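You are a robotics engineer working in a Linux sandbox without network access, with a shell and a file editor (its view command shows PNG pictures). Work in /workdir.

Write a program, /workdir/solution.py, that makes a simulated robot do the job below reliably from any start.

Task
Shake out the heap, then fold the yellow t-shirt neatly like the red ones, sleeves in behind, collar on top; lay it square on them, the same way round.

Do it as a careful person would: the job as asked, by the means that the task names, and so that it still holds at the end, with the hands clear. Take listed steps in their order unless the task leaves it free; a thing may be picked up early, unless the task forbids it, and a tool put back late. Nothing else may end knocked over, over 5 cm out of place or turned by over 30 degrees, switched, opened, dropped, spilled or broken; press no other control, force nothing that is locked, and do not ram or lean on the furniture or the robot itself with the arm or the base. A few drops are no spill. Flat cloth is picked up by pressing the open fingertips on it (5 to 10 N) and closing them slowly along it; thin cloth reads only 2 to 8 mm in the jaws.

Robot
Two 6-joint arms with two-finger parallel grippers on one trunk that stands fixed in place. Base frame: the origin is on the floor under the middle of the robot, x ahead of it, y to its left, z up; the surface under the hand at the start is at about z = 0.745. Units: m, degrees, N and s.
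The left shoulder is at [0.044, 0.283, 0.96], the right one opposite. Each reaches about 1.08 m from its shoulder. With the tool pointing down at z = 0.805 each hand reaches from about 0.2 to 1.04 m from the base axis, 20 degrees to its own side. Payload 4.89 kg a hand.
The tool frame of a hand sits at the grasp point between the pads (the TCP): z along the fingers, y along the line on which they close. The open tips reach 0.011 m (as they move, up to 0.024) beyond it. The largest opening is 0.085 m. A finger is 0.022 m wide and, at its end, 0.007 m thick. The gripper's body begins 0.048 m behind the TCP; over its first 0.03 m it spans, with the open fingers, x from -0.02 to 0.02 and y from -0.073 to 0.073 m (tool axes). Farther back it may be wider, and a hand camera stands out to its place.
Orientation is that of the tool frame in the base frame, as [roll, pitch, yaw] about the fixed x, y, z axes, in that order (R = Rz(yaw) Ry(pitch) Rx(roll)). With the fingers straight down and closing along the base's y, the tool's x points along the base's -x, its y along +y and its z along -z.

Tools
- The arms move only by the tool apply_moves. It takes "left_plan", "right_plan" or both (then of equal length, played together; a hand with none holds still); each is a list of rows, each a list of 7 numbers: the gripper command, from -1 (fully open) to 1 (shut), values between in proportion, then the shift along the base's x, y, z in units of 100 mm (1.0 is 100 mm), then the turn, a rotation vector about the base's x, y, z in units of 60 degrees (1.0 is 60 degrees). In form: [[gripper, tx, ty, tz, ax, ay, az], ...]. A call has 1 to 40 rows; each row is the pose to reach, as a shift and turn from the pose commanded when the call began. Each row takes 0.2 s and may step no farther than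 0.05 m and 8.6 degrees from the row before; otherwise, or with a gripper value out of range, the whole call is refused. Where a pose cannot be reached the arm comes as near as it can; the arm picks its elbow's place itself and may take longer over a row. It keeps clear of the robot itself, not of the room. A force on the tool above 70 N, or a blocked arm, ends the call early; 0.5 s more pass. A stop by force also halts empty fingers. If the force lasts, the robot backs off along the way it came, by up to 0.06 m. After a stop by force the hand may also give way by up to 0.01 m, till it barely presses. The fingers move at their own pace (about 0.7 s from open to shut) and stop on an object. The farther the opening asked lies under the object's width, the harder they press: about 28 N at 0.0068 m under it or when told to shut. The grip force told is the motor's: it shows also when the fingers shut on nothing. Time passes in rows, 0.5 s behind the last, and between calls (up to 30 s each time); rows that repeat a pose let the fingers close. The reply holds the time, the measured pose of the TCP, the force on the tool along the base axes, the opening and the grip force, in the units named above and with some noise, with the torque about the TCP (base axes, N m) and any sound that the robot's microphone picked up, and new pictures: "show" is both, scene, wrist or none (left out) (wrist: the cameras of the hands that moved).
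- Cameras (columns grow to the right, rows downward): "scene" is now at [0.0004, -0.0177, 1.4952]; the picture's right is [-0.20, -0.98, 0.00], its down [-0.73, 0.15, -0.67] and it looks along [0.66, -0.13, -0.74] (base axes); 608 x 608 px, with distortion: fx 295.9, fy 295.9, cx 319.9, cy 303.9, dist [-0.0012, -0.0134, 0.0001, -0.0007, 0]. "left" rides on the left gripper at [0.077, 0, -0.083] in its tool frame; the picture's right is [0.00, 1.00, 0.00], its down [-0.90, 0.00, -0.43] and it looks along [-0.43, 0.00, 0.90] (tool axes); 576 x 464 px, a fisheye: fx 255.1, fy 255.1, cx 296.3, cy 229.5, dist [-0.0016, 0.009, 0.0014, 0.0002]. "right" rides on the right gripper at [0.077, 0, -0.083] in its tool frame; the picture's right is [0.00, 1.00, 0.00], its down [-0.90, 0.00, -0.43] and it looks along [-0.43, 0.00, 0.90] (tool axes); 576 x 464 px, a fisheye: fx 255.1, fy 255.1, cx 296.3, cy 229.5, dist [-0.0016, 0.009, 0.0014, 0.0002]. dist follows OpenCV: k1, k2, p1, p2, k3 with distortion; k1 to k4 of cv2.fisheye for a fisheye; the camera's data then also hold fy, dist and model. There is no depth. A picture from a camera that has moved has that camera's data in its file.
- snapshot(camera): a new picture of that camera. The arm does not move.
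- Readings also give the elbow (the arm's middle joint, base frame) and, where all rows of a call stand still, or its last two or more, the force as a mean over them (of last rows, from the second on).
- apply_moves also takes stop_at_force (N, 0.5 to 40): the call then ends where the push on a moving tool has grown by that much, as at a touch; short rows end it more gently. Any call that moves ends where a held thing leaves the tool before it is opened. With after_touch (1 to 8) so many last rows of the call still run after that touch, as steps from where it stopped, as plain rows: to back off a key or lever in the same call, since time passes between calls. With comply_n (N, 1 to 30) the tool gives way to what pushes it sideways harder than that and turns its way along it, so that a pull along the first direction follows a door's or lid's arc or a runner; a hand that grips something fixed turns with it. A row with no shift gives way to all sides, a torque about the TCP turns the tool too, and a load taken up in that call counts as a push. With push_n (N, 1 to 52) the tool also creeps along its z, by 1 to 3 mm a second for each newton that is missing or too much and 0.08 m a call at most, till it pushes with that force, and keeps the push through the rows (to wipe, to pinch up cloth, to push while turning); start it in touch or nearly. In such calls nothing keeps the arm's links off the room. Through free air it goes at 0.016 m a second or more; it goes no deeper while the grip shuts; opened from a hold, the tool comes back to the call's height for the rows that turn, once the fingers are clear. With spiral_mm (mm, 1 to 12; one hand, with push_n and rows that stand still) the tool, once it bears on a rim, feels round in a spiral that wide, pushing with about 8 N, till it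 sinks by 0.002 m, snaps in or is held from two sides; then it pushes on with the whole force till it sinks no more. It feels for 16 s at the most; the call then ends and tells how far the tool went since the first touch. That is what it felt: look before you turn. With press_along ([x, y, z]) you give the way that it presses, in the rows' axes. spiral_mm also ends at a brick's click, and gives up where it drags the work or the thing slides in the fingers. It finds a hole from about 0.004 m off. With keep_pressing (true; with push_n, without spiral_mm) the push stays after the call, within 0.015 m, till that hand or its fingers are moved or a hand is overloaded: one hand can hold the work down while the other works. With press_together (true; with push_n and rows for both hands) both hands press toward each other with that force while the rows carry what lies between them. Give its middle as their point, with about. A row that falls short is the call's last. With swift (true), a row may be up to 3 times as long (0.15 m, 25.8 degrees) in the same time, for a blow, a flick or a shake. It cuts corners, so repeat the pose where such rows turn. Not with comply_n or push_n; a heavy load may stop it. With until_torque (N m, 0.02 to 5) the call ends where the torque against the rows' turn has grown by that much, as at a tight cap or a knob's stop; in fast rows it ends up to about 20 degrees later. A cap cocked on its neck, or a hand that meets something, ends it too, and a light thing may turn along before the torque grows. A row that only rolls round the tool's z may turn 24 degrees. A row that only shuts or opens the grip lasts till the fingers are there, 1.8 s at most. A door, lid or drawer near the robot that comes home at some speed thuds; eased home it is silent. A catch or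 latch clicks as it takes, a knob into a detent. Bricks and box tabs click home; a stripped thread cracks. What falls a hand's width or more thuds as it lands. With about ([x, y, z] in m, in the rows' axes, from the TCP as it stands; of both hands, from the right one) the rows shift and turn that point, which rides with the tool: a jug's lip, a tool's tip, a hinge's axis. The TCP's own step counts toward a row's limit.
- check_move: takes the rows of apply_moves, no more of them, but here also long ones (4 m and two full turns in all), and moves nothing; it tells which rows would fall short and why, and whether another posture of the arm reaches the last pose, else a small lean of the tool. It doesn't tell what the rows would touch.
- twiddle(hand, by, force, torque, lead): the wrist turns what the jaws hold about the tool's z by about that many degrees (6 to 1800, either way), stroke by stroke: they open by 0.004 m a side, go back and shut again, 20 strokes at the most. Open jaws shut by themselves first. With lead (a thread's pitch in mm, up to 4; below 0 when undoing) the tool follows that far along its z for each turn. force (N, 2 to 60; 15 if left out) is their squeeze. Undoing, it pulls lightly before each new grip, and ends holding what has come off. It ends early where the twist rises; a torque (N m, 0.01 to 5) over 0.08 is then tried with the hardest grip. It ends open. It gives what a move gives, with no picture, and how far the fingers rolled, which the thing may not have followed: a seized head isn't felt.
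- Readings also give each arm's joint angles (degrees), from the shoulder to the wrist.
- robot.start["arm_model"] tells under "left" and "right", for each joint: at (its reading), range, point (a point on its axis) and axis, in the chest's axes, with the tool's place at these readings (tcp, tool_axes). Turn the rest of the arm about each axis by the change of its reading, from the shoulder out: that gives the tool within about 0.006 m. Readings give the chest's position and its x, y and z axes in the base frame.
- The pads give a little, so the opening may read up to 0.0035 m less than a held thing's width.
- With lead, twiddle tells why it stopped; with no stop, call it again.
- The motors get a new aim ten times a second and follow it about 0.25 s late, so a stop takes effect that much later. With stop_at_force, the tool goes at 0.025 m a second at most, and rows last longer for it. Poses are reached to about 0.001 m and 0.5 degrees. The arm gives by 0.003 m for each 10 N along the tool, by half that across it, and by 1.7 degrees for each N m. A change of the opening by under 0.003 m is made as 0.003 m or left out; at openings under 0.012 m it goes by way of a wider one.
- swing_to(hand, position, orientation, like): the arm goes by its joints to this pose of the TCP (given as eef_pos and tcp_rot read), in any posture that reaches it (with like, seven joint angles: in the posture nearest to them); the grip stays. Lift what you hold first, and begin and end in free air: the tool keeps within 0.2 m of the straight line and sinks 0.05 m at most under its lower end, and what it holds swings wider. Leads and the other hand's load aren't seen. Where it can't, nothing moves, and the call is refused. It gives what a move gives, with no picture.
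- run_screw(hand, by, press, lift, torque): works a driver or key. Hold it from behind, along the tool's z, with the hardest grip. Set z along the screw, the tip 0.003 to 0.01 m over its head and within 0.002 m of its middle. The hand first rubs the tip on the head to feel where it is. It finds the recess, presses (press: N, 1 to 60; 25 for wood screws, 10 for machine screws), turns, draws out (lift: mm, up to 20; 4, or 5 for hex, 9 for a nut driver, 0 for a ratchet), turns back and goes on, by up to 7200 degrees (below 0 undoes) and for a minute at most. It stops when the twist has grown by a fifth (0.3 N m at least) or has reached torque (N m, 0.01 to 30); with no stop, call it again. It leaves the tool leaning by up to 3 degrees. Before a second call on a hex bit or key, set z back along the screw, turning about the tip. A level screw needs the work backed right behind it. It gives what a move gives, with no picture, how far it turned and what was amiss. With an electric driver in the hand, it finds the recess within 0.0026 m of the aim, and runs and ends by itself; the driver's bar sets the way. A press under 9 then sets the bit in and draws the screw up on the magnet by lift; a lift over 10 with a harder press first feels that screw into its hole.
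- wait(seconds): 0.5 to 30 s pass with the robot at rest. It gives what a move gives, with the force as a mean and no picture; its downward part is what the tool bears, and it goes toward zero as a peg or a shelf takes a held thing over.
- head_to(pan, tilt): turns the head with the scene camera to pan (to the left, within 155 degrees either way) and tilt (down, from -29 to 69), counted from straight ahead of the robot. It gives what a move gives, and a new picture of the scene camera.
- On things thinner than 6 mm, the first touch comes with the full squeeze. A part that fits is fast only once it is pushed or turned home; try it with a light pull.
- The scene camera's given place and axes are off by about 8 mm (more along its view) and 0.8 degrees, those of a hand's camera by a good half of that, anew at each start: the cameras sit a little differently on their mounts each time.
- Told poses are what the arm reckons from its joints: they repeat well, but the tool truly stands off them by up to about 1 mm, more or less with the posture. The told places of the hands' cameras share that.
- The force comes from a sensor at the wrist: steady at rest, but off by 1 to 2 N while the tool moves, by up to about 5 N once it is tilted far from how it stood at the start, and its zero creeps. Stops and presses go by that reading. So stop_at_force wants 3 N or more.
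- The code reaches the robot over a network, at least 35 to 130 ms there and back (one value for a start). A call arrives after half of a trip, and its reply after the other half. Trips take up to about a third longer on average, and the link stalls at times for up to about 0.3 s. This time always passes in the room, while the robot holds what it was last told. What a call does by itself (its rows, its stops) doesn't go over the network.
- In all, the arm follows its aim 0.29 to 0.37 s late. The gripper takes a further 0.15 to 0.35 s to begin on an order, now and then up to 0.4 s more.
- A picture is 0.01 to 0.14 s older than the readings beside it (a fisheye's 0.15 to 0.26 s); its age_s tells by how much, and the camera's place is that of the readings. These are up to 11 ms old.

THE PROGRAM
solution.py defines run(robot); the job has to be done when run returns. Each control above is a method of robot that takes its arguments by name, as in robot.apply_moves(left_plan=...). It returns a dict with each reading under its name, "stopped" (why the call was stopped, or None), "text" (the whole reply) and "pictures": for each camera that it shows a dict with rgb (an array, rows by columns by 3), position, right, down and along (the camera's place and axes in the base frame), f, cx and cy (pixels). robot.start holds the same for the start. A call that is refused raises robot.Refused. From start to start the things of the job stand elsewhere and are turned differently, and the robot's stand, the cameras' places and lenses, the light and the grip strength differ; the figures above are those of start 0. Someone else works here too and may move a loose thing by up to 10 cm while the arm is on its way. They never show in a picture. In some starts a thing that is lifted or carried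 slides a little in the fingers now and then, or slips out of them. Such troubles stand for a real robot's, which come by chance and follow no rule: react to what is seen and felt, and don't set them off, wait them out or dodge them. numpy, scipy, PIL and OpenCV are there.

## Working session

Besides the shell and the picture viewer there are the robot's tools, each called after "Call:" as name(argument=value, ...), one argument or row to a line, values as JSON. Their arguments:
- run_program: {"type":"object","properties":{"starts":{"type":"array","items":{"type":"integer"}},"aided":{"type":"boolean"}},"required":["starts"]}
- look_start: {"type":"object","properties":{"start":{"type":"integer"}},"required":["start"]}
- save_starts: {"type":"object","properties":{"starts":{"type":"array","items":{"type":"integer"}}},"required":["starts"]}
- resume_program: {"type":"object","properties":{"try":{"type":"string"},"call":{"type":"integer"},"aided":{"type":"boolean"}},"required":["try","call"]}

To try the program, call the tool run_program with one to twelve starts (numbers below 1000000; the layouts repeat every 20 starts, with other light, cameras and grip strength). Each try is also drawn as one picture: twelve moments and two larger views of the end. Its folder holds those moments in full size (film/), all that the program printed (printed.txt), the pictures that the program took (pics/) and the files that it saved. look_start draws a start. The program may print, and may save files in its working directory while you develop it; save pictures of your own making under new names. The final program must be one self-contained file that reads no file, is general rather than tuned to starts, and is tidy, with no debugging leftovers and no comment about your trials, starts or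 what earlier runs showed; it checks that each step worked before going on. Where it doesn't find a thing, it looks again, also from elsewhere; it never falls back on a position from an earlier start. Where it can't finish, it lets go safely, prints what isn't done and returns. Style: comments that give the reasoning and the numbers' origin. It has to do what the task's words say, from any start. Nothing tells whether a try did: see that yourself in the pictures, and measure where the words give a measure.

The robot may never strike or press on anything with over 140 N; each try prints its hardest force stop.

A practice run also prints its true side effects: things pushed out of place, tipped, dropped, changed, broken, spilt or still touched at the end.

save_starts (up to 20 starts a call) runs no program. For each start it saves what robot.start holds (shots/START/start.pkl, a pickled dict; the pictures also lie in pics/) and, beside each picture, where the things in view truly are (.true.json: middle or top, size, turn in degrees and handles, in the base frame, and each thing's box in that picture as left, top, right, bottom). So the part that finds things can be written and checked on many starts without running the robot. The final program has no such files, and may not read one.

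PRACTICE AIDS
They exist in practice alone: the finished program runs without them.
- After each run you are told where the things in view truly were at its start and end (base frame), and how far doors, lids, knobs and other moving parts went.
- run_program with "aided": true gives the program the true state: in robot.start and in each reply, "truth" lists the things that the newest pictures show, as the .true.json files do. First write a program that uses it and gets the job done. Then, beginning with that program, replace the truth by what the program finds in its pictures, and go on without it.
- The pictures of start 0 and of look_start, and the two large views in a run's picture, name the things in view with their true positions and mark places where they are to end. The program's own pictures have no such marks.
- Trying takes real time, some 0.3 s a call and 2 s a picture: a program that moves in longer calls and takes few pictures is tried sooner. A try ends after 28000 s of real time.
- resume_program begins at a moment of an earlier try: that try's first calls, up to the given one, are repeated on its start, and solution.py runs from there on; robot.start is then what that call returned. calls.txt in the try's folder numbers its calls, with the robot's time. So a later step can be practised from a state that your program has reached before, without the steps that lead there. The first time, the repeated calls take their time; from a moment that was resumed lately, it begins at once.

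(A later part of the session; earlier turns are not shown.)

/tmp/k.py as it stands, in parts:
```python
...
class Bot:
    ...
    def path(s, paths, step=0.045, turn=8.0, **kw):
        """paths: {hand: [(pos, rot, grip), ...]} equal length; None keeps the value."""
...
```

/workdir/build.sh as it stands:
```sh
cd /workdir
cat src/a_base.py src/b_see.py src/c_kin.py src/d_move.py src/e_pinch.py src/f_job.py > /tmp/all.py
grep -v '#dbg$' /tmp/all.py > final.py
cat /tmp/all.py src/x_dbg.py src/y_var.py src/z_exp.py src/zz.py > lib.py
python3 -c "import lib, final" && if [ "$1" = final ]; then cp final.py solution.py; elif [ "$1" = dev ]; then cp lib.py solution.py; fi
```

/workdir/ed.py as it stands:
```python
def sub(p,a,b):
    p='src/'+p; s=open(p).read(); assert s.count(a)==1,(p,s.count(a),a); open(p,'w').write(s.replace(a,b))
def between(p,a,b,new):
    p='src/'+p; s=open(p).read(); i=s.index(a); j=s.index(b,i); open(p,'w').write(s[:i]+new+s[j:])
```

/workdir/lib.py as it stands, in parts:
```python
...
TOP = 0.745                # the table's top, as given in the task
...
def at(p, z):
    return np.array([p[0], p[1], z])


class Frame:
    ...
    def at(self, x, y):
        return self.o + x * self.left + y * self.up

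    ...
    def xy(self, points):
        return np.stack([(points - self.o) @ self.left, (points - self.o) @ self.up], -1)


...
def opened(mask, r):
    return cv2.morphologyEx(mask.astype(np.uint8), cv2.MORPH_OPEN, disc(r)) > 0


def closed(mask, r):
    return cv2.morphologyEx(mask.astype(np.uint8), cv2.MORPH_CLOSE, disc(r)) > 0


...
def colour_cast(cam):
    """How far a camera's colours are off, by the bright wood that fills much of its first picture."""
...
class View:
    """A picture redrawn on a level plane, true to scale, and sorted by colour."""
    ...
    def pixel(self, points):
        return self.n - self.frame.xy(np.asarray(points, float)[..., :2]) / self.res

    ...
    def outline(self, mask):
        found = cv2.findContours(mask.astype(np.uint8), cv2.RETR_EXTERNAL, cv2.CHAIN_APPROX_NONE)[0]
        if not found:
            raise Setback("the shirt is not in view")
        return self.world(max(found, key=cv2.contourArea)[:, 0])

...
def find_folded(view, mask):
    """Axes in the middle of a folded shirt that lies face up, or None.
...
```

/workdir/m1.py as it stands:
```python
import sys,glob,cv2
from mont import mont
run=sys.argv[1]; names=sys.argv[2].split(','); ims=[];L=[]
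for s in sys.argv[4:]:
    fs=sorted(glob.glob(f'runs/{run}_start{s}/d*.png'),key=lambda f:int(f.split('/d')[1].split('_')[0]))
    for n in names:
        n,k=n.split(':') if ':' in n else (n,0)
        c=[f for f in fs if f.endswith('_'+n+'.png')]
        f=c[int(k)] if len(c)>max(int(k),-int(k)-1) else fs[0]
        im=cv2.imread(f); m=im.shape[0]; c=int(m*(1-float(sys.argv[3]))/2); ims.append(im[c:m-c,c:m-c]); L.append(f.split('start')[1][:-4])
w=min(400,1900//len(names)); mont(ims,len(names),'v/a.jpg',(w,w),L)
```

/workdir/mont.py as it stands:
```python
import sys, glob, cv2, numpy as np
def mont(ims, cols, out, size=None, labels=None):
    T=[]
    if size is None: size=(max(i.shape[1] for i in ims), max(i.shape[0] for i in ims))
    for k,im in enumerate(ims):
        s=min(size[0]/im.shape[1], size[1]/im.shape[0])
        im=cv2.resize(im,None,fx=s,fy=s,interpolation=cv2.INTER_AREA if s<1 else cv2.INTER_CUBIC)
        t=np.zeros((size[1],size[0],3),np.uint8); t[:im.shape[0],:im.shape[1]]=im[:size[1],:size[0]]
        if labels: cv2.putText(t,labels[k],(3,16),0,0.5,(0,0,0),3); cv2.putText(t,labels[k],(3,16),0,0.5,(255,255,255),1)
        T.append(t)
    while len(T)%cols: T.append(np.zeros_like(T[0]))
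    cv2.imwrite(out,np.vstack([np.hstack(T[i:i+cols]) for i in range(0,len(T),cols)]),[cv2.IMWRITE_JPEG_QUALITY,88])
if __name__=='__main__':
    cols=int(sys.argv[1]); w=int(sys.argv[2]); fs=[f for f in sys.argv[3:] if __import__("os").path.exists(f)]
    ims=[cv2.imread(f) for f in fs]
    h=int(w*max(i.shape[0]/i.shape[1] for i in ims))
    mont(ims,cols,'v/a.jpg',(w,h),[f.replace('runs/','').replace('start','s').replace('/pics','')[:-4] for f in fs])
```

View /workdir/v/a.jpg

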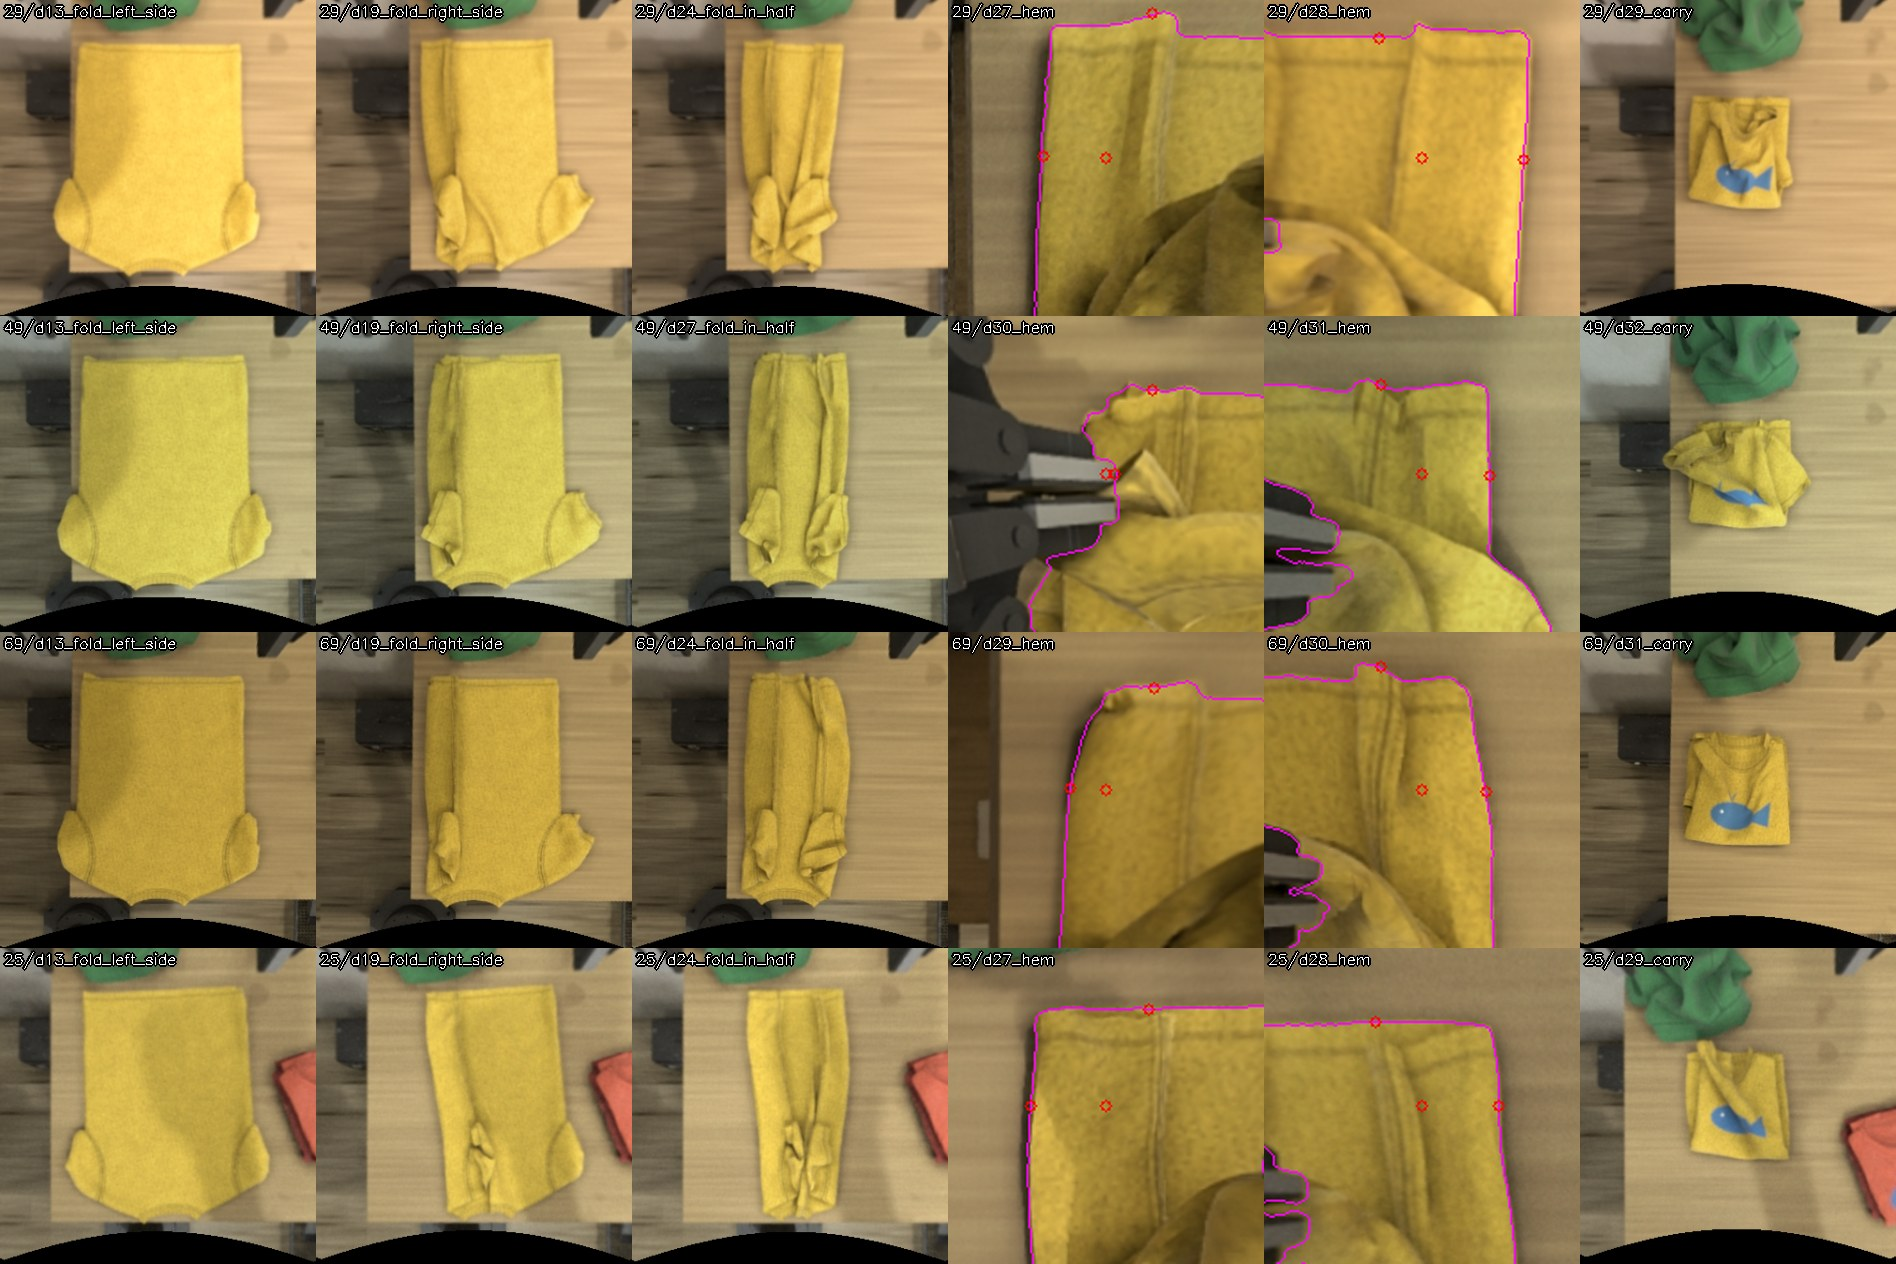

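```bash
cd /workdir && cat > pinches.py <<'EOF'
import sys,glob,re
for r in sys.argv[1:]:
  for d in sorted(glob.glob(f'runs/{r}_start*')):
    L=open(d+'/log.txt').read().split('\n'); step=None; out=[]; last=None
    for l in L:
        if l.startswith('STEP'): step=l.split()[1]; out.append('|'+step.replace('fold_','')[:2])
        if l.startswith('   mv') and step not in('survey','shake_out'):
            w=[float(x) for x in re.findall(r'\], ([\d.e-]+)\)',l)]
            if w and max(w)<0.016:
                if last is None or len(last)!=len(w) or max(abs(a-b) for a,b in zip(w,last))>0.0009: out.append(('>' if last else '')+'/'.join('%.1f'%(x*1000) for x in w)); last=w
            else: last=None
    print(d[5:],' '.join(out[2:]))
EOF
python3 pinches.py 030 031; python3 m1.py 031 final:0,patted:0 0.8 21 22 24 28; python3 - <<'EOF'
import cv2,numpy as np
im=cv2.imread('/workdir/v/a.jpg'); h=im.shape[0]//2
cv2.imwrite('/workdir/v/a.jpg',np.hstack([im[:h],im[h:]]))
EOF
```

```text
030_start20 |la 3.4/3.4 |le 4.2/3.0 |ri 4.6/6.1 >4.6/3.0 |in 3.0/4.9 |ca 6.1/7.2 |sq
030_start22 |la 3.3/4.0 |le 4.0/2.4 |ri 3.3/5.9 |in 3.3/4.0 |ca 6.4/7.7 >5.9/6.8 |sq 7.7
030_start23 |la 3.0/2.7 |le 3.4/5.7 >3.4/3.0 |ri 3.4/3.0 |in 3.4/4.6 |ca 6.5/5.3 4.9 |sq
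030_start29 |la 3.2/3.9 |le 4.8/3.2 |ri 2.8 3.2 |in 6.4/6.9 >4.8/6.0 |ca 6.9/7.6 >4.8/6.9 |ca
030_start35 |la 3.9/3.9 7.1 3.9 >3.2/7.1 2.3 >2.3/7.1 3.7/6.4 >3.7/3.2 |le 3.2/3.9 |ri
030_start36 |la 2.3/2.6 4.3 3.3 >2.6/4.0 3.6
030_start37 |la 3.2/2.4 |le 4.9/5.1 >4.3/3.2 |ri 4.1/2.4 |in 3.2/5.9 |ca 7.3/6.5 5.7 |sq 7.6
030_start38 |la 3.3/2.4 |le 4.5/3.6 |ri 2.4/4.5 |in 3.3/4.8 |ca 7.2/7.2 >6.0/6.3 >4.8/6.3 6.3 |sq 7.5
030_start49 |la 2.4/5.6 >2.0/2.8 |le 3.6/4.0 |ri 2.4 2.4 |in 3.6/6.4 >2.8/4.8 |ca |sh
030_start55 |la 3.0/4.2 |le 6.8/4.2 >5.7/4.2 |ri 3.4/3.4 |in 3.4/3.0 |ca 6.8/7.2 |sq 7.6 >6.5
030_start56 |la 2.4/3.1 |le 3.7/2.7 |ri 3.7/4.4 |in 4.1/3.7 >3.1/3.7 |ca 6.8/7.5 >5.4/6.8 6.8 |sq 3.1 |sq 3.7
030_start69 |la 2.4/6.4 >2.0/3.2 |le 2.8/3.2 |ri 3.2 2.0 |in 3.2/5.2 |ca |sh
031_start21 |la 3.5/3.2 |le 5.8/3.5 >4.8/3.5 >3.5 |ri 3.5/3.2 >3.2 |in 1.9/3.5 |ca 6.1/5.1 |sq 6.4
031_start22 |la 3.3/4.0 |le 4.0/2.4 >4.0 |ri 3.5/5.5 >3.5/3.5 >3.5 |in 3.3/4.0 |ca 6.4/5.9 >5.5/5.5 |sq 6.8
031_start24 |la 2.7/2.4 |le 4.4/3.2 >4.4 |ri 6.4/2.7 >4.4/2.7 >4.4 |in 5.6/6.4 |ca 6.8/6.8 |sq
031_start25 |la 2.0/4.4 |le 4.0/2.9 >4.0 |ri 3.6/4.4 >3.6 |in 5.2/4.4 >2.3/4.4 |ca |sh |la 4.0/4.4 >2.3/4.4
031_start28 |la 7.6/6.9 >3.3/3.6 |le 6.3/4.0 >4.3/4.0 >4.3 |ri 3.6/4.3 >3.6 |in 3.6/3.6 |ca 6.9/7.6 >5.9/6.9 |sq
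031_start29 |la 2.8/7.6 >2.8/3.7 |le 4.8/3.2 >3.9 |ri 3.7/3.7 >3.2 |in 4.8/3.2 >3.7/3.2 |ca 7.6/8.5 >6.9/7.1 |sq 7.6
031_start35 |la 2.8/2.8 |le 3.9/3.2 >3.9 |ri 3.9/5.5 >3.9 |in 3.9/4.8 |ca 7.1/8.7 >6.4/7.1 |sq 7.1 7.6
031_start36 |la 3.3/2.6 |le 2.6/0.3 >2.6 |le 2.6/4.0 >4.0 |ri 2.0/3.6 >3.6 |in 2.6/5.9 >2.3/4.0 |ca 5.9/6.9 >5.6/5.9 |sq 5.0 7.6
031_start37 |la 2.4/2.7 |le 4.3/3.5 >4.3 |ri 4.1/3.5 >4.1 |in 6.5/5.9 >4.9/4.9 |ca 7.6/6.7 |sq 4.9 |sq
031_start38 |la 2.4/2.7 |le 2.7/4.5 >3.9 |ri 3.3/4.5 >4.5 |in 2.1/3.9 |ca 6.0/7.2 >5.7/5.7 |sq
031_start49 |la 2.8/3.6 |le 4.4/6.0 >3.2/6.0 >3.2 |ri 4.4/2.8 >4.0 2.8 |in 2.8/4.8 |ca |sh |sh
031_start69 |la 2.4/3.2 |le 3.2/2.8 >2.8 |ri 3.2/3.2 >2.8 |in 2.4 2.0/3.6 |ca 6.0/6.0 |sq 8.0
```

View /workdir/v/a.jpg

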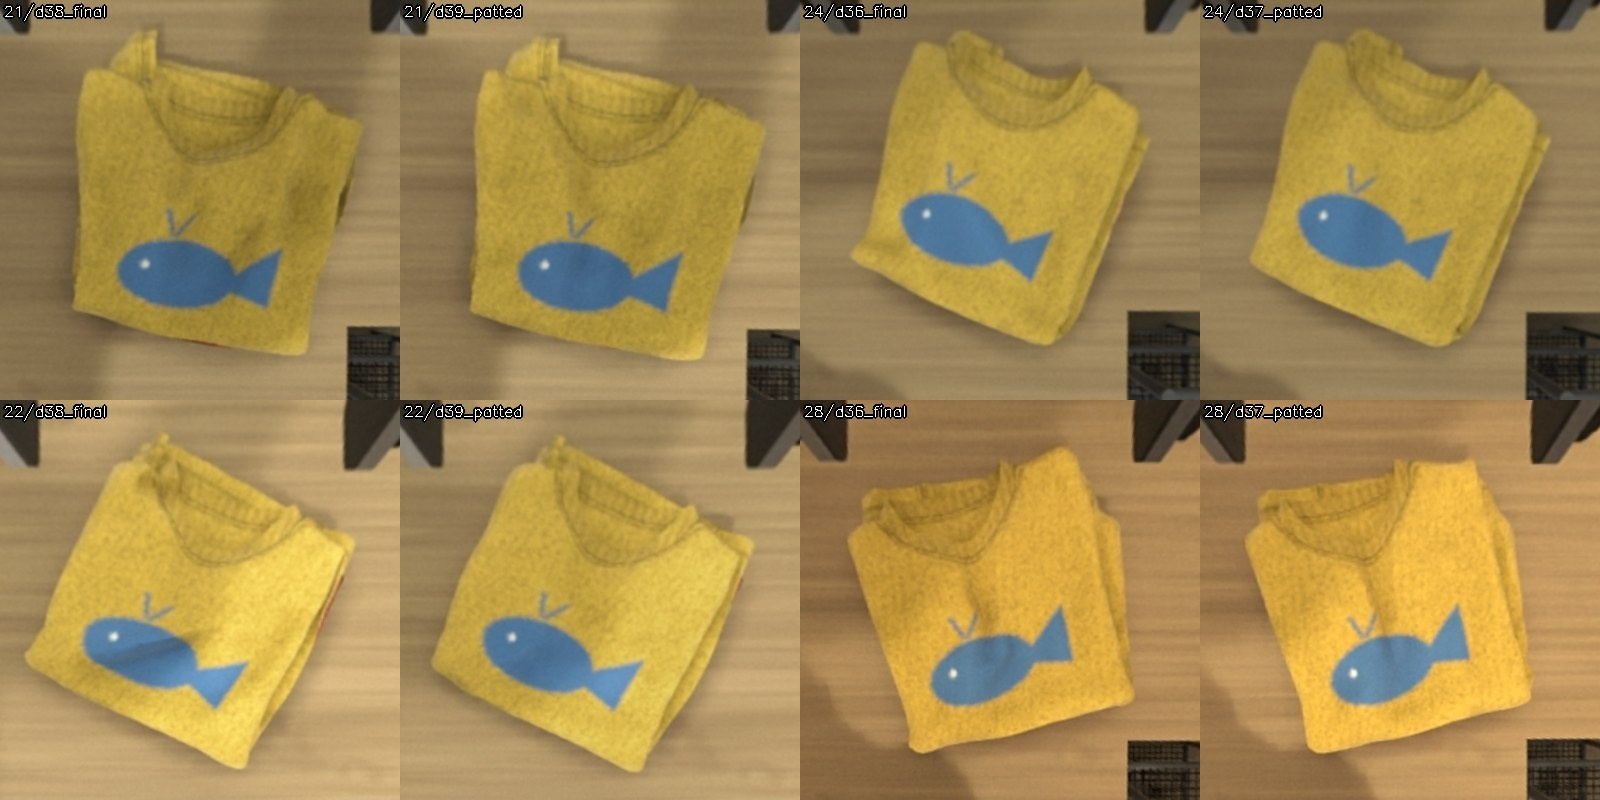

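```bash
cd /workdir && cat > carry.py <<'EOF'
import sys,glob,re,ast,numpy as np
P=lambda s:[np.array(ast.literal_eval(x)) for x in re.findall(r'\[[^\[\]]*\]',s)]
for r in sys.argv[1:]:
  for d in sorted(glob.glob(f'runs/{r}_start*')):
    L=open(d+'/log.txt').read().split('\n'); out=[]; neck=None
    for l in L:
        if l.startswith('pile ') and not out: up=P(l)[1]
        if l.startswith('TRUTH'): neck=P(l)[4][:2]
        if l.startswith('packet'):
            o,size,pr=P(l); a=np.radians(float(l.split('] ')[1].split()[0])); u=up*np.cos(a)+np.array([-up[1],up[0]])*np.sin(a); left=np.array([-u[1],u[0]])
            out.append('%.3fx%.3f n%+.3f p%+.3f o%s'%(*size,(neck-o)@left,pr[0],l.split('out ')[1].split()[0][1:]))
        if l.startswith('  landing'): out.append('<%s sw%.0f sl%s>'%(P(l)[0].tolist(),float(l.split('] ')[1].split()[0]),l.split()[-1]))
        if l.startswith('  off'): out.append('off%s %s;'%(l.split()[1][1:],P(l)[0].tolist()))
    if out: print(d[5:].replace('start',''),' '.join(out).replace('0.','.').replace(', ',','))
EOF
python3 carry.py 029 030 031
```

```text
029_20 .223x.237 n-.003 p-.002 o.007 <[.0,.0] sw0 sl2.0> .255x.237 n+.006 p+.004 o.008 off.037 [.006,.003];
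029_21 .220x.243 n+.021 p+.009 o.006 <[.0,.0] sw0 sl3.0> .235x.237 n+.009 p-.007 o.009 off.027 [.014,.003];
029_22 .211x.233 n-.012 p-.002 o.004 <[.005,-.009] sw-0 sl3.0> .223x.236 n+.013 p-.002 o.009 off.024 [.011,-.007];
029_23 .208x.242 n+.015 p+.010 o.007 <[.005,-.0] sw-2 sl2.0> .235x.237 n+.009 p-.004 o.01 off.03 [.013,.005];
029_24 .202x.231 n-.004 p+.005 o.006 <[.0,.0] sw0 sl3.0> .220x.232 n+.006 p-.007 o.007 off.019 [.009,.002];
029_35 .209x.235 n+.002 p+.002 o.002 <[.041,-.044] sw0 sl3.0> .188x.233 n+.014 p+.010 o.006 off.076 [.049,-.037]; .220x.236 n-.004 p-.001 o.004 off.022 [.005,-.018];
029_36 .233x.235 n+.004 p+.007 o.006 <[.049,.012] sw-5 sl1.0> .226x.225 n+.029 p+.028 o.007 off.048 [.04,.008]; .226x.226 n+.028 p+.028 o.007 off.048 [.04,.009];
029_55 .216x.246 n+.006 p+.002 o.014 <[.02,-.022] sw-0 sl4.0> .220x.225 n+.014 p+.004 o.007 off.056 [.026,-.038]; .218x.226 n+.014 p+.004 o.006 off.058 [.027,-.039]; .213x.235 n+.004 p+.003 o.007 off.031 [.026,-.009]; .231x.230 n-.003 p-.001 o.01 off.02 [.011,-.004];
029_75 .207x.238 n+.013 p+.007 o.007 <[.01,-.011] sw-2 sl48.0> .211x.228 n+.009 p+.004 o.007 off.051 [.036,-.023]; .240x.221 n-.012 p-.007 o.011 off.031 [.014,-.014];
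030_20 .206x.240 n+.018 p+.010 o.012 <[.0,.0] sw-0 sl1.0> .225x.238 n+.020 p+.002 o.007 off.02 [.008,.004];
030_22 .212x.239 n-.008 p+.009 o.003 <[.029,-.007] sw-0 sl3.0> .205x.232 n+.009 p+.012 o.002 off.048 [.037,-.008]; .221x.231 n-.006 p+.004 o.006 off.014 [.006,-.003];
030_23 .204x.234 n+.016 p+.013 o.004 <[.012,.007] sw-4 sl2.0> .201x.236 n+.027 p+.011 o.007 off.018 [.008,.003];
030_29 .222x.232 n+.009 p+.002 o.008 <[.285,.004] sw-0 sl1.0> .225x.231 n+.010 p+.000 o.004 <[.3,.003] sw0 sl1.0>
030_37 .219x.234 n+.020 p+.014 o.007 <[.012,.007] sw-4 sl3.0> .224x.232 n+.036 p+.014 o.007 off.037 [.016,-.0]; .220x.231 n+.021 p+.012 o.008 off.023 [.006,.001];
030_38 .215x.242 n+.006 p+.006 o.011 <[.012,.007] sw-4 sl3.0> .246x.237 n-.011 p-.015 o.01 off.047 [.022,-.004]; .251x.228 n-.018 p-.023 o.013 off.027 [.004,.001];
030_49 .242x.235 n+.048 p+.022 o.016
030_55 .216x.233 n-.017 p+.002 o.009 <[.078,-.02] sw0 sl3.0> .193x.234 n+.011 p+.006 o.004 off.104 [.084,-.03]; .219x.233 n-.005 p+.001 o.004 off.019 [.009,-.002];
030_56 .211x.244 n+.030 p+.015 o.005 <[.043,.031] sw-16 sl2.0> .227x.231 n+.018 p-.005 o.009 off.044 [.029,-.006]; .227x.231 n+.016 p-.004 o.009 off.042 [.027,-.007];
030_69 .239x.238 n-.014 p-.001 o.013
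031_21 .218x.237 n+.015 p+.013 o.004 <[.0,.0] sw0 sl3.0> .241x.240 n+.016 p-.005 o.01 off.035 [.017,.0]; .241x.239 n+.003 p-.010 o.014 off.018 [-.001,.001];
031_22 .205x.234 n+.018 p+.004 o.007 <[.029,-.007] sw0 sl3.0> .204x.236 n+.029 p+.017 o.004 off.05 [.038,-.006]; .224x.233 n+.013 p+.006 o.006 off.017 [.007,-.0];
031_24 .212x.228 n+.020 p+.013 o.011 <[.0,.0] sw0 sl3.0> .222x.234 n+.021 p+.007 o.007 off.024 [.008,.003];
031_25 .212x.247 n+.005 p+.006 o.019
031_28 .223x.222 n-.000 p+.011 o.008 <[.0,.0] sw-0 sl.0> .228x.233 n+.023 p+.013 o.005 off.016 [.001,-.001];
031_29 .211x.233 n-.030 p-.007 o.008 <[.3,.003] sw-0 sl1.0> .212x.240 n-.014 p+.007 o.014 off.314 [.303,.004]; .215x.226 n-.013 p-.008 o.008 off.021 [.011,-.002];
031_35 .214x.233 n-.012 p+.007 o.011 <[.087,-.022] sw-0 sl3.0> .196x.230 n+.015 p+.007 o.006 off.123 [.094,-.031]; .220x.231 n-.001 p+.004 o.008 off.026 [.018,-.004]; .231x.229 n-.008 p+.001 o.004 off.021 [.007,-.002];
031_36 .210x.229 n+.015 p+.008 o.007 <[.068,.016] sw0 sl1.0> .220x.227 n+.016 p+.029 o.008 off.088 [.062,.008]; .222x.231 n+.003 p+.017 o.009 off.031 [.026,.003]; .227x.230 n-.003 p+.000 o.005 off.013 [.006,-.003];
031_37 .224x.238 n+.015 p+.012 o.005 <[.008,-.005] sw0 sl3.0> .215x.235 n+.020 p+.015 o.003 off.032 [.018,.001]; .213x.233 n+.019 p+.013 o.006 off.028 [.013,-.001];
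031_38 .220x.240 n+.002 p-.001 o.013 <[.0,.0] sw0 sl3.0> .236x.236 n-.007 p-.010 o.008 off.031 [.014,-.001];
031_49 .277x.227 n+.047 p-.004 o.02
031_69 .223x.234 n-.005 p-.002 o.004 <[.285,-.0] sw-0 sl2.0> .221x.236 n-.018 p-.000 o.005 off.309 [.295,.001]; .232x.223 n-.030 p-.004 o.004 off.022 [-.002,.006];
```

```bash
cd /workdir && head -5 runs/031_start21/calls.txt; cat > /tmp/e3.py <<'EOF'
import sys; sys.path.insert(0,'/workdir')
from ed import *
between('b_see.py','def find_edge(','def find_folded(','''def find_neck(view, sheet):
    """How far the collar's middle lies off the sheet's axis, by its two points (0.11 m apart); else 0."""
    x, y = sheet.xy(view.outline(view.shirt)).T
    points = []
    for k in (1, -1):
        part = abs(k * x - 0.055) < 0.04
        points.append(x[part & (y > y[part].max() - 0.004)].mean())
    return np.mean(points) if abs(points[0] - points[1] - 0.11) < 0.025 else 0.0


def find_edge(cam, p, out, within, z=TOP):
    """How far beyond p the cloth ends along `out`, by a close view; None if not `within` that of p.

    Also whether the table shows beyond: if it does not, the fingers may hide the true edge.
    """
    view = View(cam, p, within, 0.001, z + 0.004, out)
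    band = slice(view.n - 8, view.n + 9)
    covered = closed(opened(view.yellow, 2), 3)[:, band].mean(1) > 0.5
    if not covered.any() or covered[:6].any():
        return None, False
    row = covered.argmax()
    return (view.n - row) * view.res, view.wood[row - 6:row - 2, band].mean() > 0.5


''')
EOF
python3 /tmp/e3.py; sh build.sh; cat > replay.py <<'EOF'
import sys,glob,re,ast,pickle,json
from lib import *
def unpack(cv):
    c,v=cv
    if c: o=object.__new__(globals()[c]); vars(o).update(v); return o
    return v
def load(f,cast=np.zeros(2)):
    c=json.load(open(f+'.json')); c={k:(np.array(v) if isinstance(v,list) else v) for k,v in c.items()}
    c['rgb']=cv2.imread(f+'.png')[...,::-1].copy(); c['cast']=cast; return c
def state(d,step,i=0):
    s=pickle.load(open(sorted(glob.glob(f'{d}/state*_{step}.pkl'))[i],'rb')); return {k:(unpack(v) if isinstance(v,tuple) else v) for k,v in s.items()}
def call_at(d,clock):
    best=None
    for l in open(d+'/calls.txt'):
        m=re.match(r'\s*(\d+)\D+?([\d.]+) s',l) or re.match(r'\s*(\d+).*?(\d+\.\d+)',l)
        if m and float(m.group(2))<=clock+0.06: best=int(m.group(1))
    return best
def cam_at(d,clock,hand='right',after=False):
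    n=call_at(d,clock); fs=sorted(glob.glob(f'{d}/pics/*_{hand}.png'))
    num=lambda f:int(f.split('/')[-1].split('_')[0])
    f=[f for f in fs if num(f)>n][0] if after else [f for f in fs if num(f)<=n][-1]
    return load(f[:-4],colour_cast(load(f'{d}/pics/000_{hand}')))
EOF
cat > necktest.py <<'EOF'
from replay import *
ims=[]
for r in sys.argv[1:]:
  for d in sorted(glob.glob(f'runs/{r}_start*')):
    L=open(d+'/log.txt').read().split('\n'); out=[]
    for step in ('fold_left_side','fold_right_side'):
        try: s=state(d,step)
        except IndexError: continue
        cam=cam_at(d,s['clock']); cam['position']=cam['position']-at(s['bias'],0)
        v=View(cam,s['place'],0.42,0.002,TOP+0.003,s['table'].u)
        t=[l for l in L if l.startswith('TRUTH '+step)][0]; nk=np.array(ast.literal_eval(re.findall(r'\]\] (\[[^\]]*\]) box',t)[0]))[:2]
        out.append('%.3f (%.3f)'%(find_neck(v,s['sheet']),s['sheet'].xy(nk)[0]))
    print(d[5:],*out)
EOF
python3 necktest.py 029 030 031
```

```text
1 4.7 s apply_moves
2 10.5 s apply_moves
3 14.1 s apply_moves
4 16.3 s apply_moves
5 20.0 s apply_moves
029_start20 0.025 (0.007) 0.030 (-0.003)
029_start21 0.000 (-0.005) 0.000 (-0.011)
029_start22 0.000 (0.003) 0.028 (-0.001)
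029_start23 0.000 (-0.001) 0.000 (-0.006)
029_start24 0.000 (-0.007) 0.000 (-0.010)
029_start29 0.000 (-0.006) -0.005 (-0.000)
029_start35 0.000 (-0.002) -0.031 (-0.009)
029_start36 0.029 (-0.009) 0.000 (-0.002)Traceback (most recent call last):
  File "/workdir/necktest.py", line 12, in <module>
    out.append('%.3f (%.3f)'%(find_neck(v,s['sheet']),s['sheet'].xy(nk)[0]))
                              ~~~~~~~~~^^^^^^^^^^^^^^
  File "/workdir/lib.py", line 353, in find_neck
    points.append(x[part & (y > y[part].max() - 0.004)].mean())
                                ~~~~~~~~~~~^^
    return umr_maximum(a, axis, None, out, keepdims, initial, where)
ValueError: zero-size array to reduction operation maximum which has no identity
```

```bash
cd /workdir && cat > necktest.py <<'EOF'
from replay import *
from mont import mont
ims=[];N=[]
for r in sys.argv[1:]:
  for d in sorted(glob.glob(f'runs/{r}_start*')):
    L=open(d+'/log.txt').read().split('\n'); out=[]
    for step in ('fold_left_side','fold_right_side'):
        try: s=state(d,step)
        except IndexError: continue
        cam=cam_at(d,s['clock']); cam['position']=cam['position']-at(s['bias'],0)
        v=View(cam,s['place'],0.42,0.002,TOP+0.003,s['table'].u); S=s['sheet']
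        t=[l for l in L if l.startswith('TRUTH '+step)][0]; nk=np.array(ast.literal_eval(re.findall(r'\]\] (\[[^\]]*\]) box',t)[0]))[:2]
        x=find_neck(v,S); out.append('%.3f (%.3f)'%(x,S.xy(nk)[0]))
        w=View(cam,S.at(0,.45),0.12,0.001,TOP+0.003,-S.up); im=w.rgb[...,::-1].copy()
        for p,c in ((nk,(255,0,0)),(S.at(x,.5),(0,0,255))): cv2.circle(im,tuple(w.pixel(p).round().astype(int).tolist()),3,c,-1)
        ims.append(im[60:200]); N.append(d[5:])
    print(d[5:],*out)
mont(ims,8,'v/a.jpg',(236,137),N)
EOF
python3 necktest.py 030 031
```

```text
030_start20 -0.038 (-0.012) 0.029 (-0.014)
030_start22 0.000 (-0.004) 0.000 (-0.009)
030_start23 0.010 (-0.011) 0.000 (-0.020)
030_start29 0.014 (-0.002) 0.038 (-0.009)
030_start35 -0.009 (-0.005) 0.000 (0.026)
030_start36
030_start37 0.019 (-0.012) 0.000 (-0.025)
030_start38 -0.009 (0.014) 0.034 (0.009)
030_start49 0.000 (-0.004) 0.037 (-0.005)
030_start55 0.004 (-0.007) 0.027 (-0.007)
030_start56 0.027 (0.002) 0.036 (0.024)
030_start69 0.017 (0.003) 0.037 (-0.005)
031_start21 0.000 (-0.011) 0.031 (0.009)
031_start22 0.015 (0.000) 0.000 (0.003)
031_start24 0.000 (-0.010) 0.000 (-0.004)
031_start25 0.000 (-0.005) 0.000 (0.001)Traceback (most recent call last):
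  File "/workdir/necktest.py", line 13, in <module>
    x=find_neck(v,S); out.append('%.3f (%.3f)'%(x,S.xy(nk)[0]))
  File "/workdir/lib.py", line 353, in find_neck
    points.append(x[part & (y > y[part].max() - 0.004)].mean())
                                ~~~~~~~~~~~^^
    return umr_maximum(a, axis, None, out, keepdims, initial, where)
ValueError: zero-size array to reduction operation maximum which has no identity
```

View /workdir/v/a.jpg

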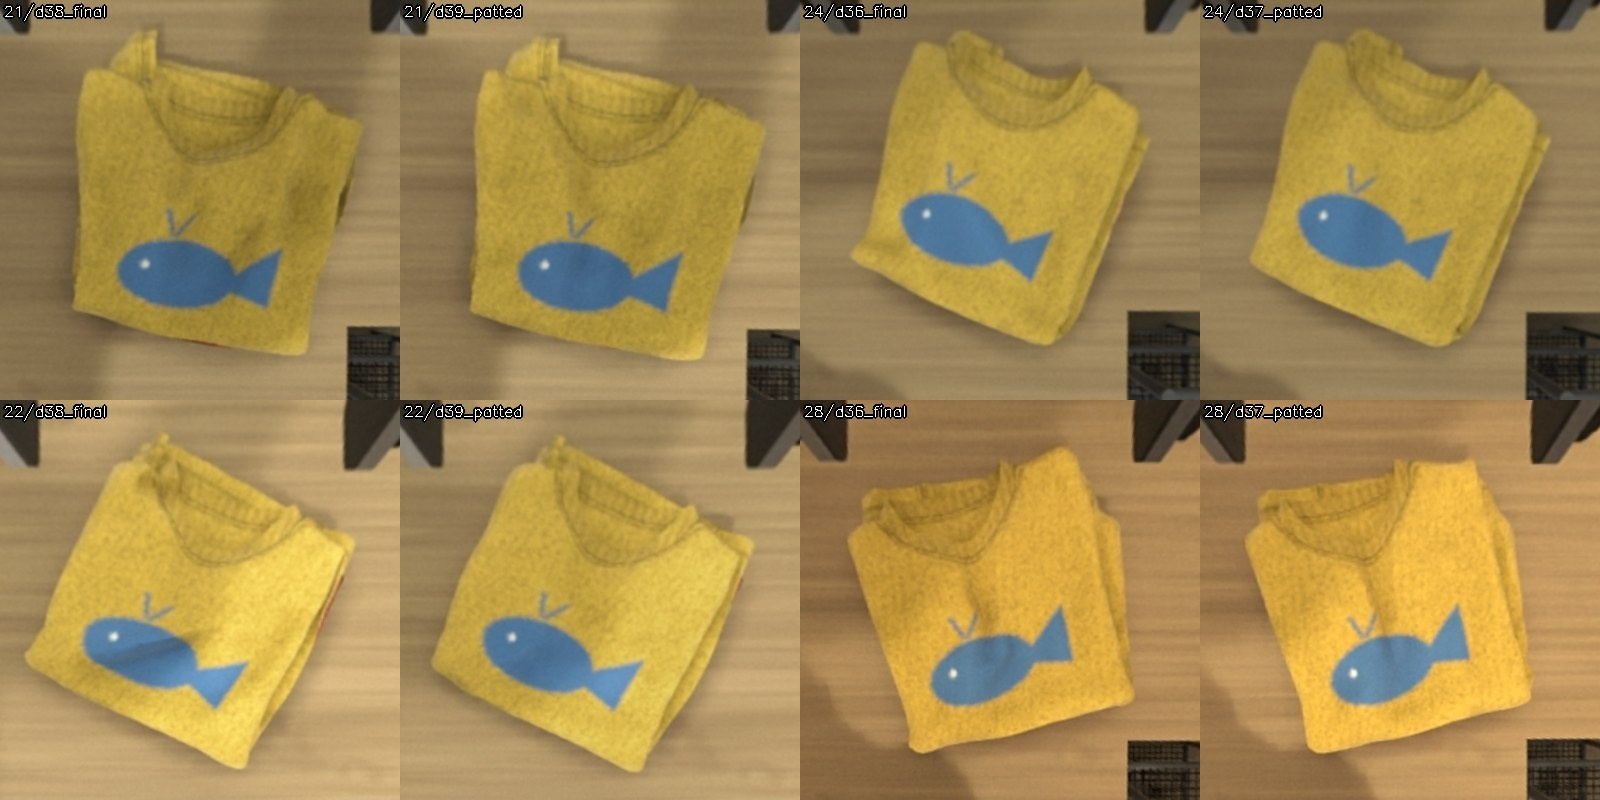

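```bash
cd /workdir && python3 - <<'EOF'
from replay import *
d='runs/031_start21'
print([(f.split('/')[-1][:3],round(load(f[:-4])['position'][2],2)) for f in sorted(glob.glob(d+'/pics/*_right.png'))])
for st in ('lay_flat','fold_left_side','fold_right_side','fold_in_half'): print(st,call_at(d,state(d,st)['clock']))
EOF
```

```text
[('000', np.float64(1.19)), ('001', np.float64(1.23)), ('002', np.float64(1.23)), ('004', np.float64(1.23)), ('005', np.float64(1.21)), ('007', np.float64(0.93)), ('039', np.float64(1.22)), ('040', np.float64(0.93)), ('054', np.float64(1.22)), ('056', np.float64(0.92)), ('063', np.float64(0.87)), ('068', np.float64(1.22)), ('069', np.float64(0.88)), ('074', np.float64(0.85)), ('079', np.float64(1.22)), ('080', np.float64(0.92)), ('085', np.float64(0.95)), ('090', np.float64(1.21)), ('092', np.float64(1.23)), ('093', np.float64(0.93)), ('105', np.float64(1.23)), ('106', np.float64(0.95)), ('116', np.float64(1.23)), ('117', np.float64(1.1)), ('127', np.float64(0.95)), ('134', np.float64(0.95)), ('141', np.float64(0.95)), ('142', np.float64(1.1))]
lay_flat 28
fold_left_side 39
fold_right_side 49
fold_in_half 58
```

```bash
cd /workdir && cat >> replay.py <<'EOF'
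def view_at(d,step,z=TOP+0.003):
    s=state(d,step); ref=cv2.imread(sorted(glob.glob(f'{d}/d*_{step}.png'))[0])[...,::-1].astype(float); cast=colour_cast(load(f'{d}/pics/000_right')); best=(1e9,)
    for f in sorted(glob.glob(d+'/pics/*_right.png')):
        if json.load(open(f[:-4]+'.json'))['position'][2]<1.15: continue
        cam=load(f[:-4],cast); cam['position']=cam['position']-at(s['bias'],0)
        v=View(cam,s['place'],0.42,0.002,z,s['table'].u); e=abs(v.rgb-ref).mean()
        if e<best[0]: best=(e,v)
    return s,best[1]
EOF
python3 - <<'EOF'
s=open('/workdir/necktest.py').read()
s=s.replace("try: s=state(d,step)","try: s,v=view_at(d,step)").replace("        cam=cam_at(d,s['clock']); cam['position']=cam['position']-at(s['bias'],0)\n        v=View(cam,s['place'],0.42,0.002,TOP+0.003,s['table'].u); S","        S")
open('/workdir/necktest.py','w').write(s)
EOF
python3 necktest.py 030 031 | paste - - 
```

```text
Traceback (most recent call last):
  File "/workdir/necktest.py", line 13, in <module>
    w=View(cam,S.at(0,.45),0.12,0.001,TOP+0.003,-S.up); im=w.rgb[...,::-1].copy()
           ^^^
NameError: name 'cam' is not defined
```

View /workdir/v/a.jpg

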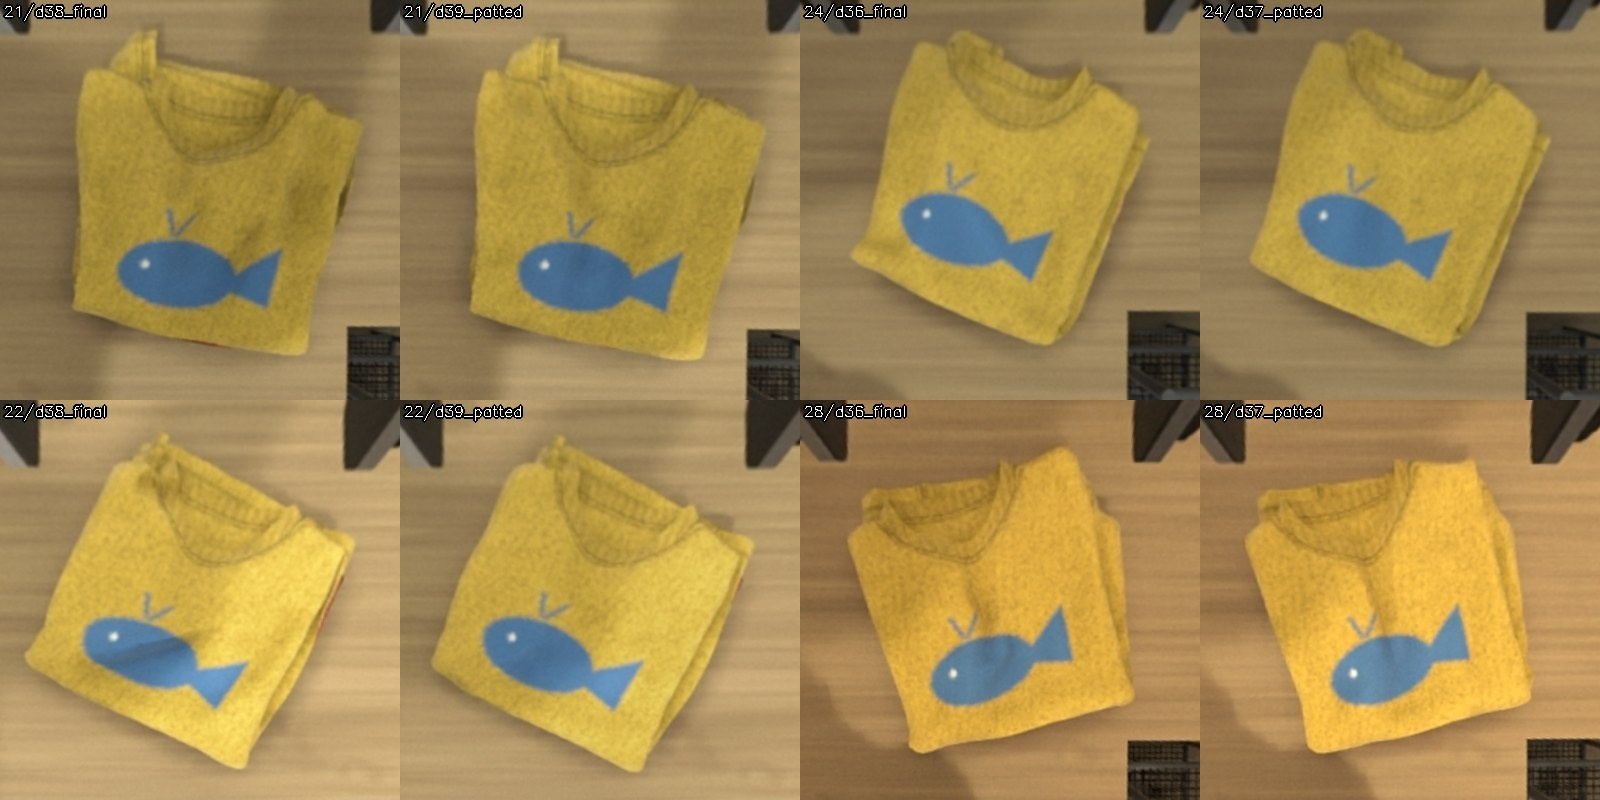

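```bash
cd /workdir && sed -i 's/w=View(cam,/w=View(v.cam,/' necktest.py && python3 necktest.py 030 031 | paste - - 
```

```text
030_start20 -0.010 (-0.012) -0.014 (-0.014)	030_start22 -0.006 (-0.004) -0.009 (-0.009)
030_start23 -0.012 (-0.011) -0.018 (-0.020)	030_start29 -0.003 (-0.002) -0.006 (-0.009)
030_start35 -0.007 (-0.005) 0.026 (0.026)	030_start36
030_start37 -0.012 (-0.012) -0.022 (-0.025)	030_start38 0.006 (0.014) 0.006 (0.009)
030_start49 -0.004 (-0.004) -0.002 (-0.005)	030_start55 -0.010 (-0.007) -0.009 (-0.007)
030_start56 -0.000 (0.002) 0.024 (0.024)	030_start69 -0.004 (0.003) -0.008 (-0.005)
031_start21 -0.008 (-0.011) 0.000 (0.009)	031_start22 -0.003 (0.000) 0.003 (0.003)
031_start24 -0.009 (-0.010) 0.000 (-0.004)	031_start25 -0.006 (-0.005) -0.004 (0.001)
031_start28 -0.008 (-0.003) -0.011 (-0.011)	031_start29 -0.007 (-0.001) 0.000 (0.012)
031_start35 -0.009 (-0.006) -0.011 (-0.010)	031_start36 -0.003 (0.006) 0.000 (0.040)
031_start37 -0.006 (-0.008) -0.006 (-0.010)	031_start38 -0.003 (-0.002) 0.001 (-0.006)
031_start49 -0.002 (0.000) -0.000 (-0.003)	031_start69 -0.007 (0.000) -0.009 (-0.004)
```

```bash
cd /workdir && sed -n '/SETBACK carry/,$p' runs/031_start49/log.txt | grep -vE "TRUTH|^   mv|^[a-z]+_|^chest|^head|^clock|^left j|^right j" | cut -c1-170 | head -30; grep -A12 "TRUTH final" runs/031_start24/log.txt | grep "as much" | cut -c1-120; python3 - <<'EOF'
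import glob,cv2
from mont import mont
ims=[];L=[]
for s,a in ((25,29),(49,32)):
    for f in sorted(glob.glob(f'/workdir/runs/031_start{s}/d*.png')):
        n=int(f.split('/d')[-1][:2])
        if n>a and 'aim' not in f and len(ims)<16: ims.append(cv2.imread(f)); L.append(f.split('start')[1][:-4])
    while len(ims)%8: ims.append(ims[0]*0); L.append('')
mont(ims,8,'/workdir/v/a.jpg',(236,236),L)
EOF
```

```text
SETBACK carry Spoilt('the shirt is not folded neatly')
STEP shake_out 240.4
  choice 0.067 0.006 ['right'] {} skew 0.0
  aim [0.0, 0.0]
  choice 0.078 0.016 ['left'] {} skew 0.0
  aim [-0.001, -0.001]
gap 0.52
  choice 0.014 0.0 ['left'] {} skew 0.0
  aim [0.005, 0.003]
gap 0.401
  choice 0.016 0.0 ['right'] {} skew 0.0
  aim [-0.001, -0.01]
  choice 4.567 1.833 ['left'] {'lspan': (1.2, 1), 'ltop': (0.7, 1)} skew 0.8
SETBACK shake_out Setback('the cloth lies out of reach')
STEP shake_out 365.1
  choice 0.04 0.0 ['right'] {} skew 0.0
   mv78 t=220.6 r=1292 2 ('r', [0.5161, -0.5327, 0.8211], [0, 0], [1.0, -0.1, 5.7], 0.0352) stopped in row 2 (right hand
   mv81 t=226.2 r=1322 2 ('r', [0.4971, -0.5729, 0.818], [0, 0], [0.3, 1.3, 4.5], 0.0352) stopped in row 2 (right hand):
   mv84 t=231.9 r=1347 2 ('r', [0.478, -0.6137, 0.8179], [0, 0], [0.2, 1.1, 5.0], 0.0352) stopped in row 2 (right hand):
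```

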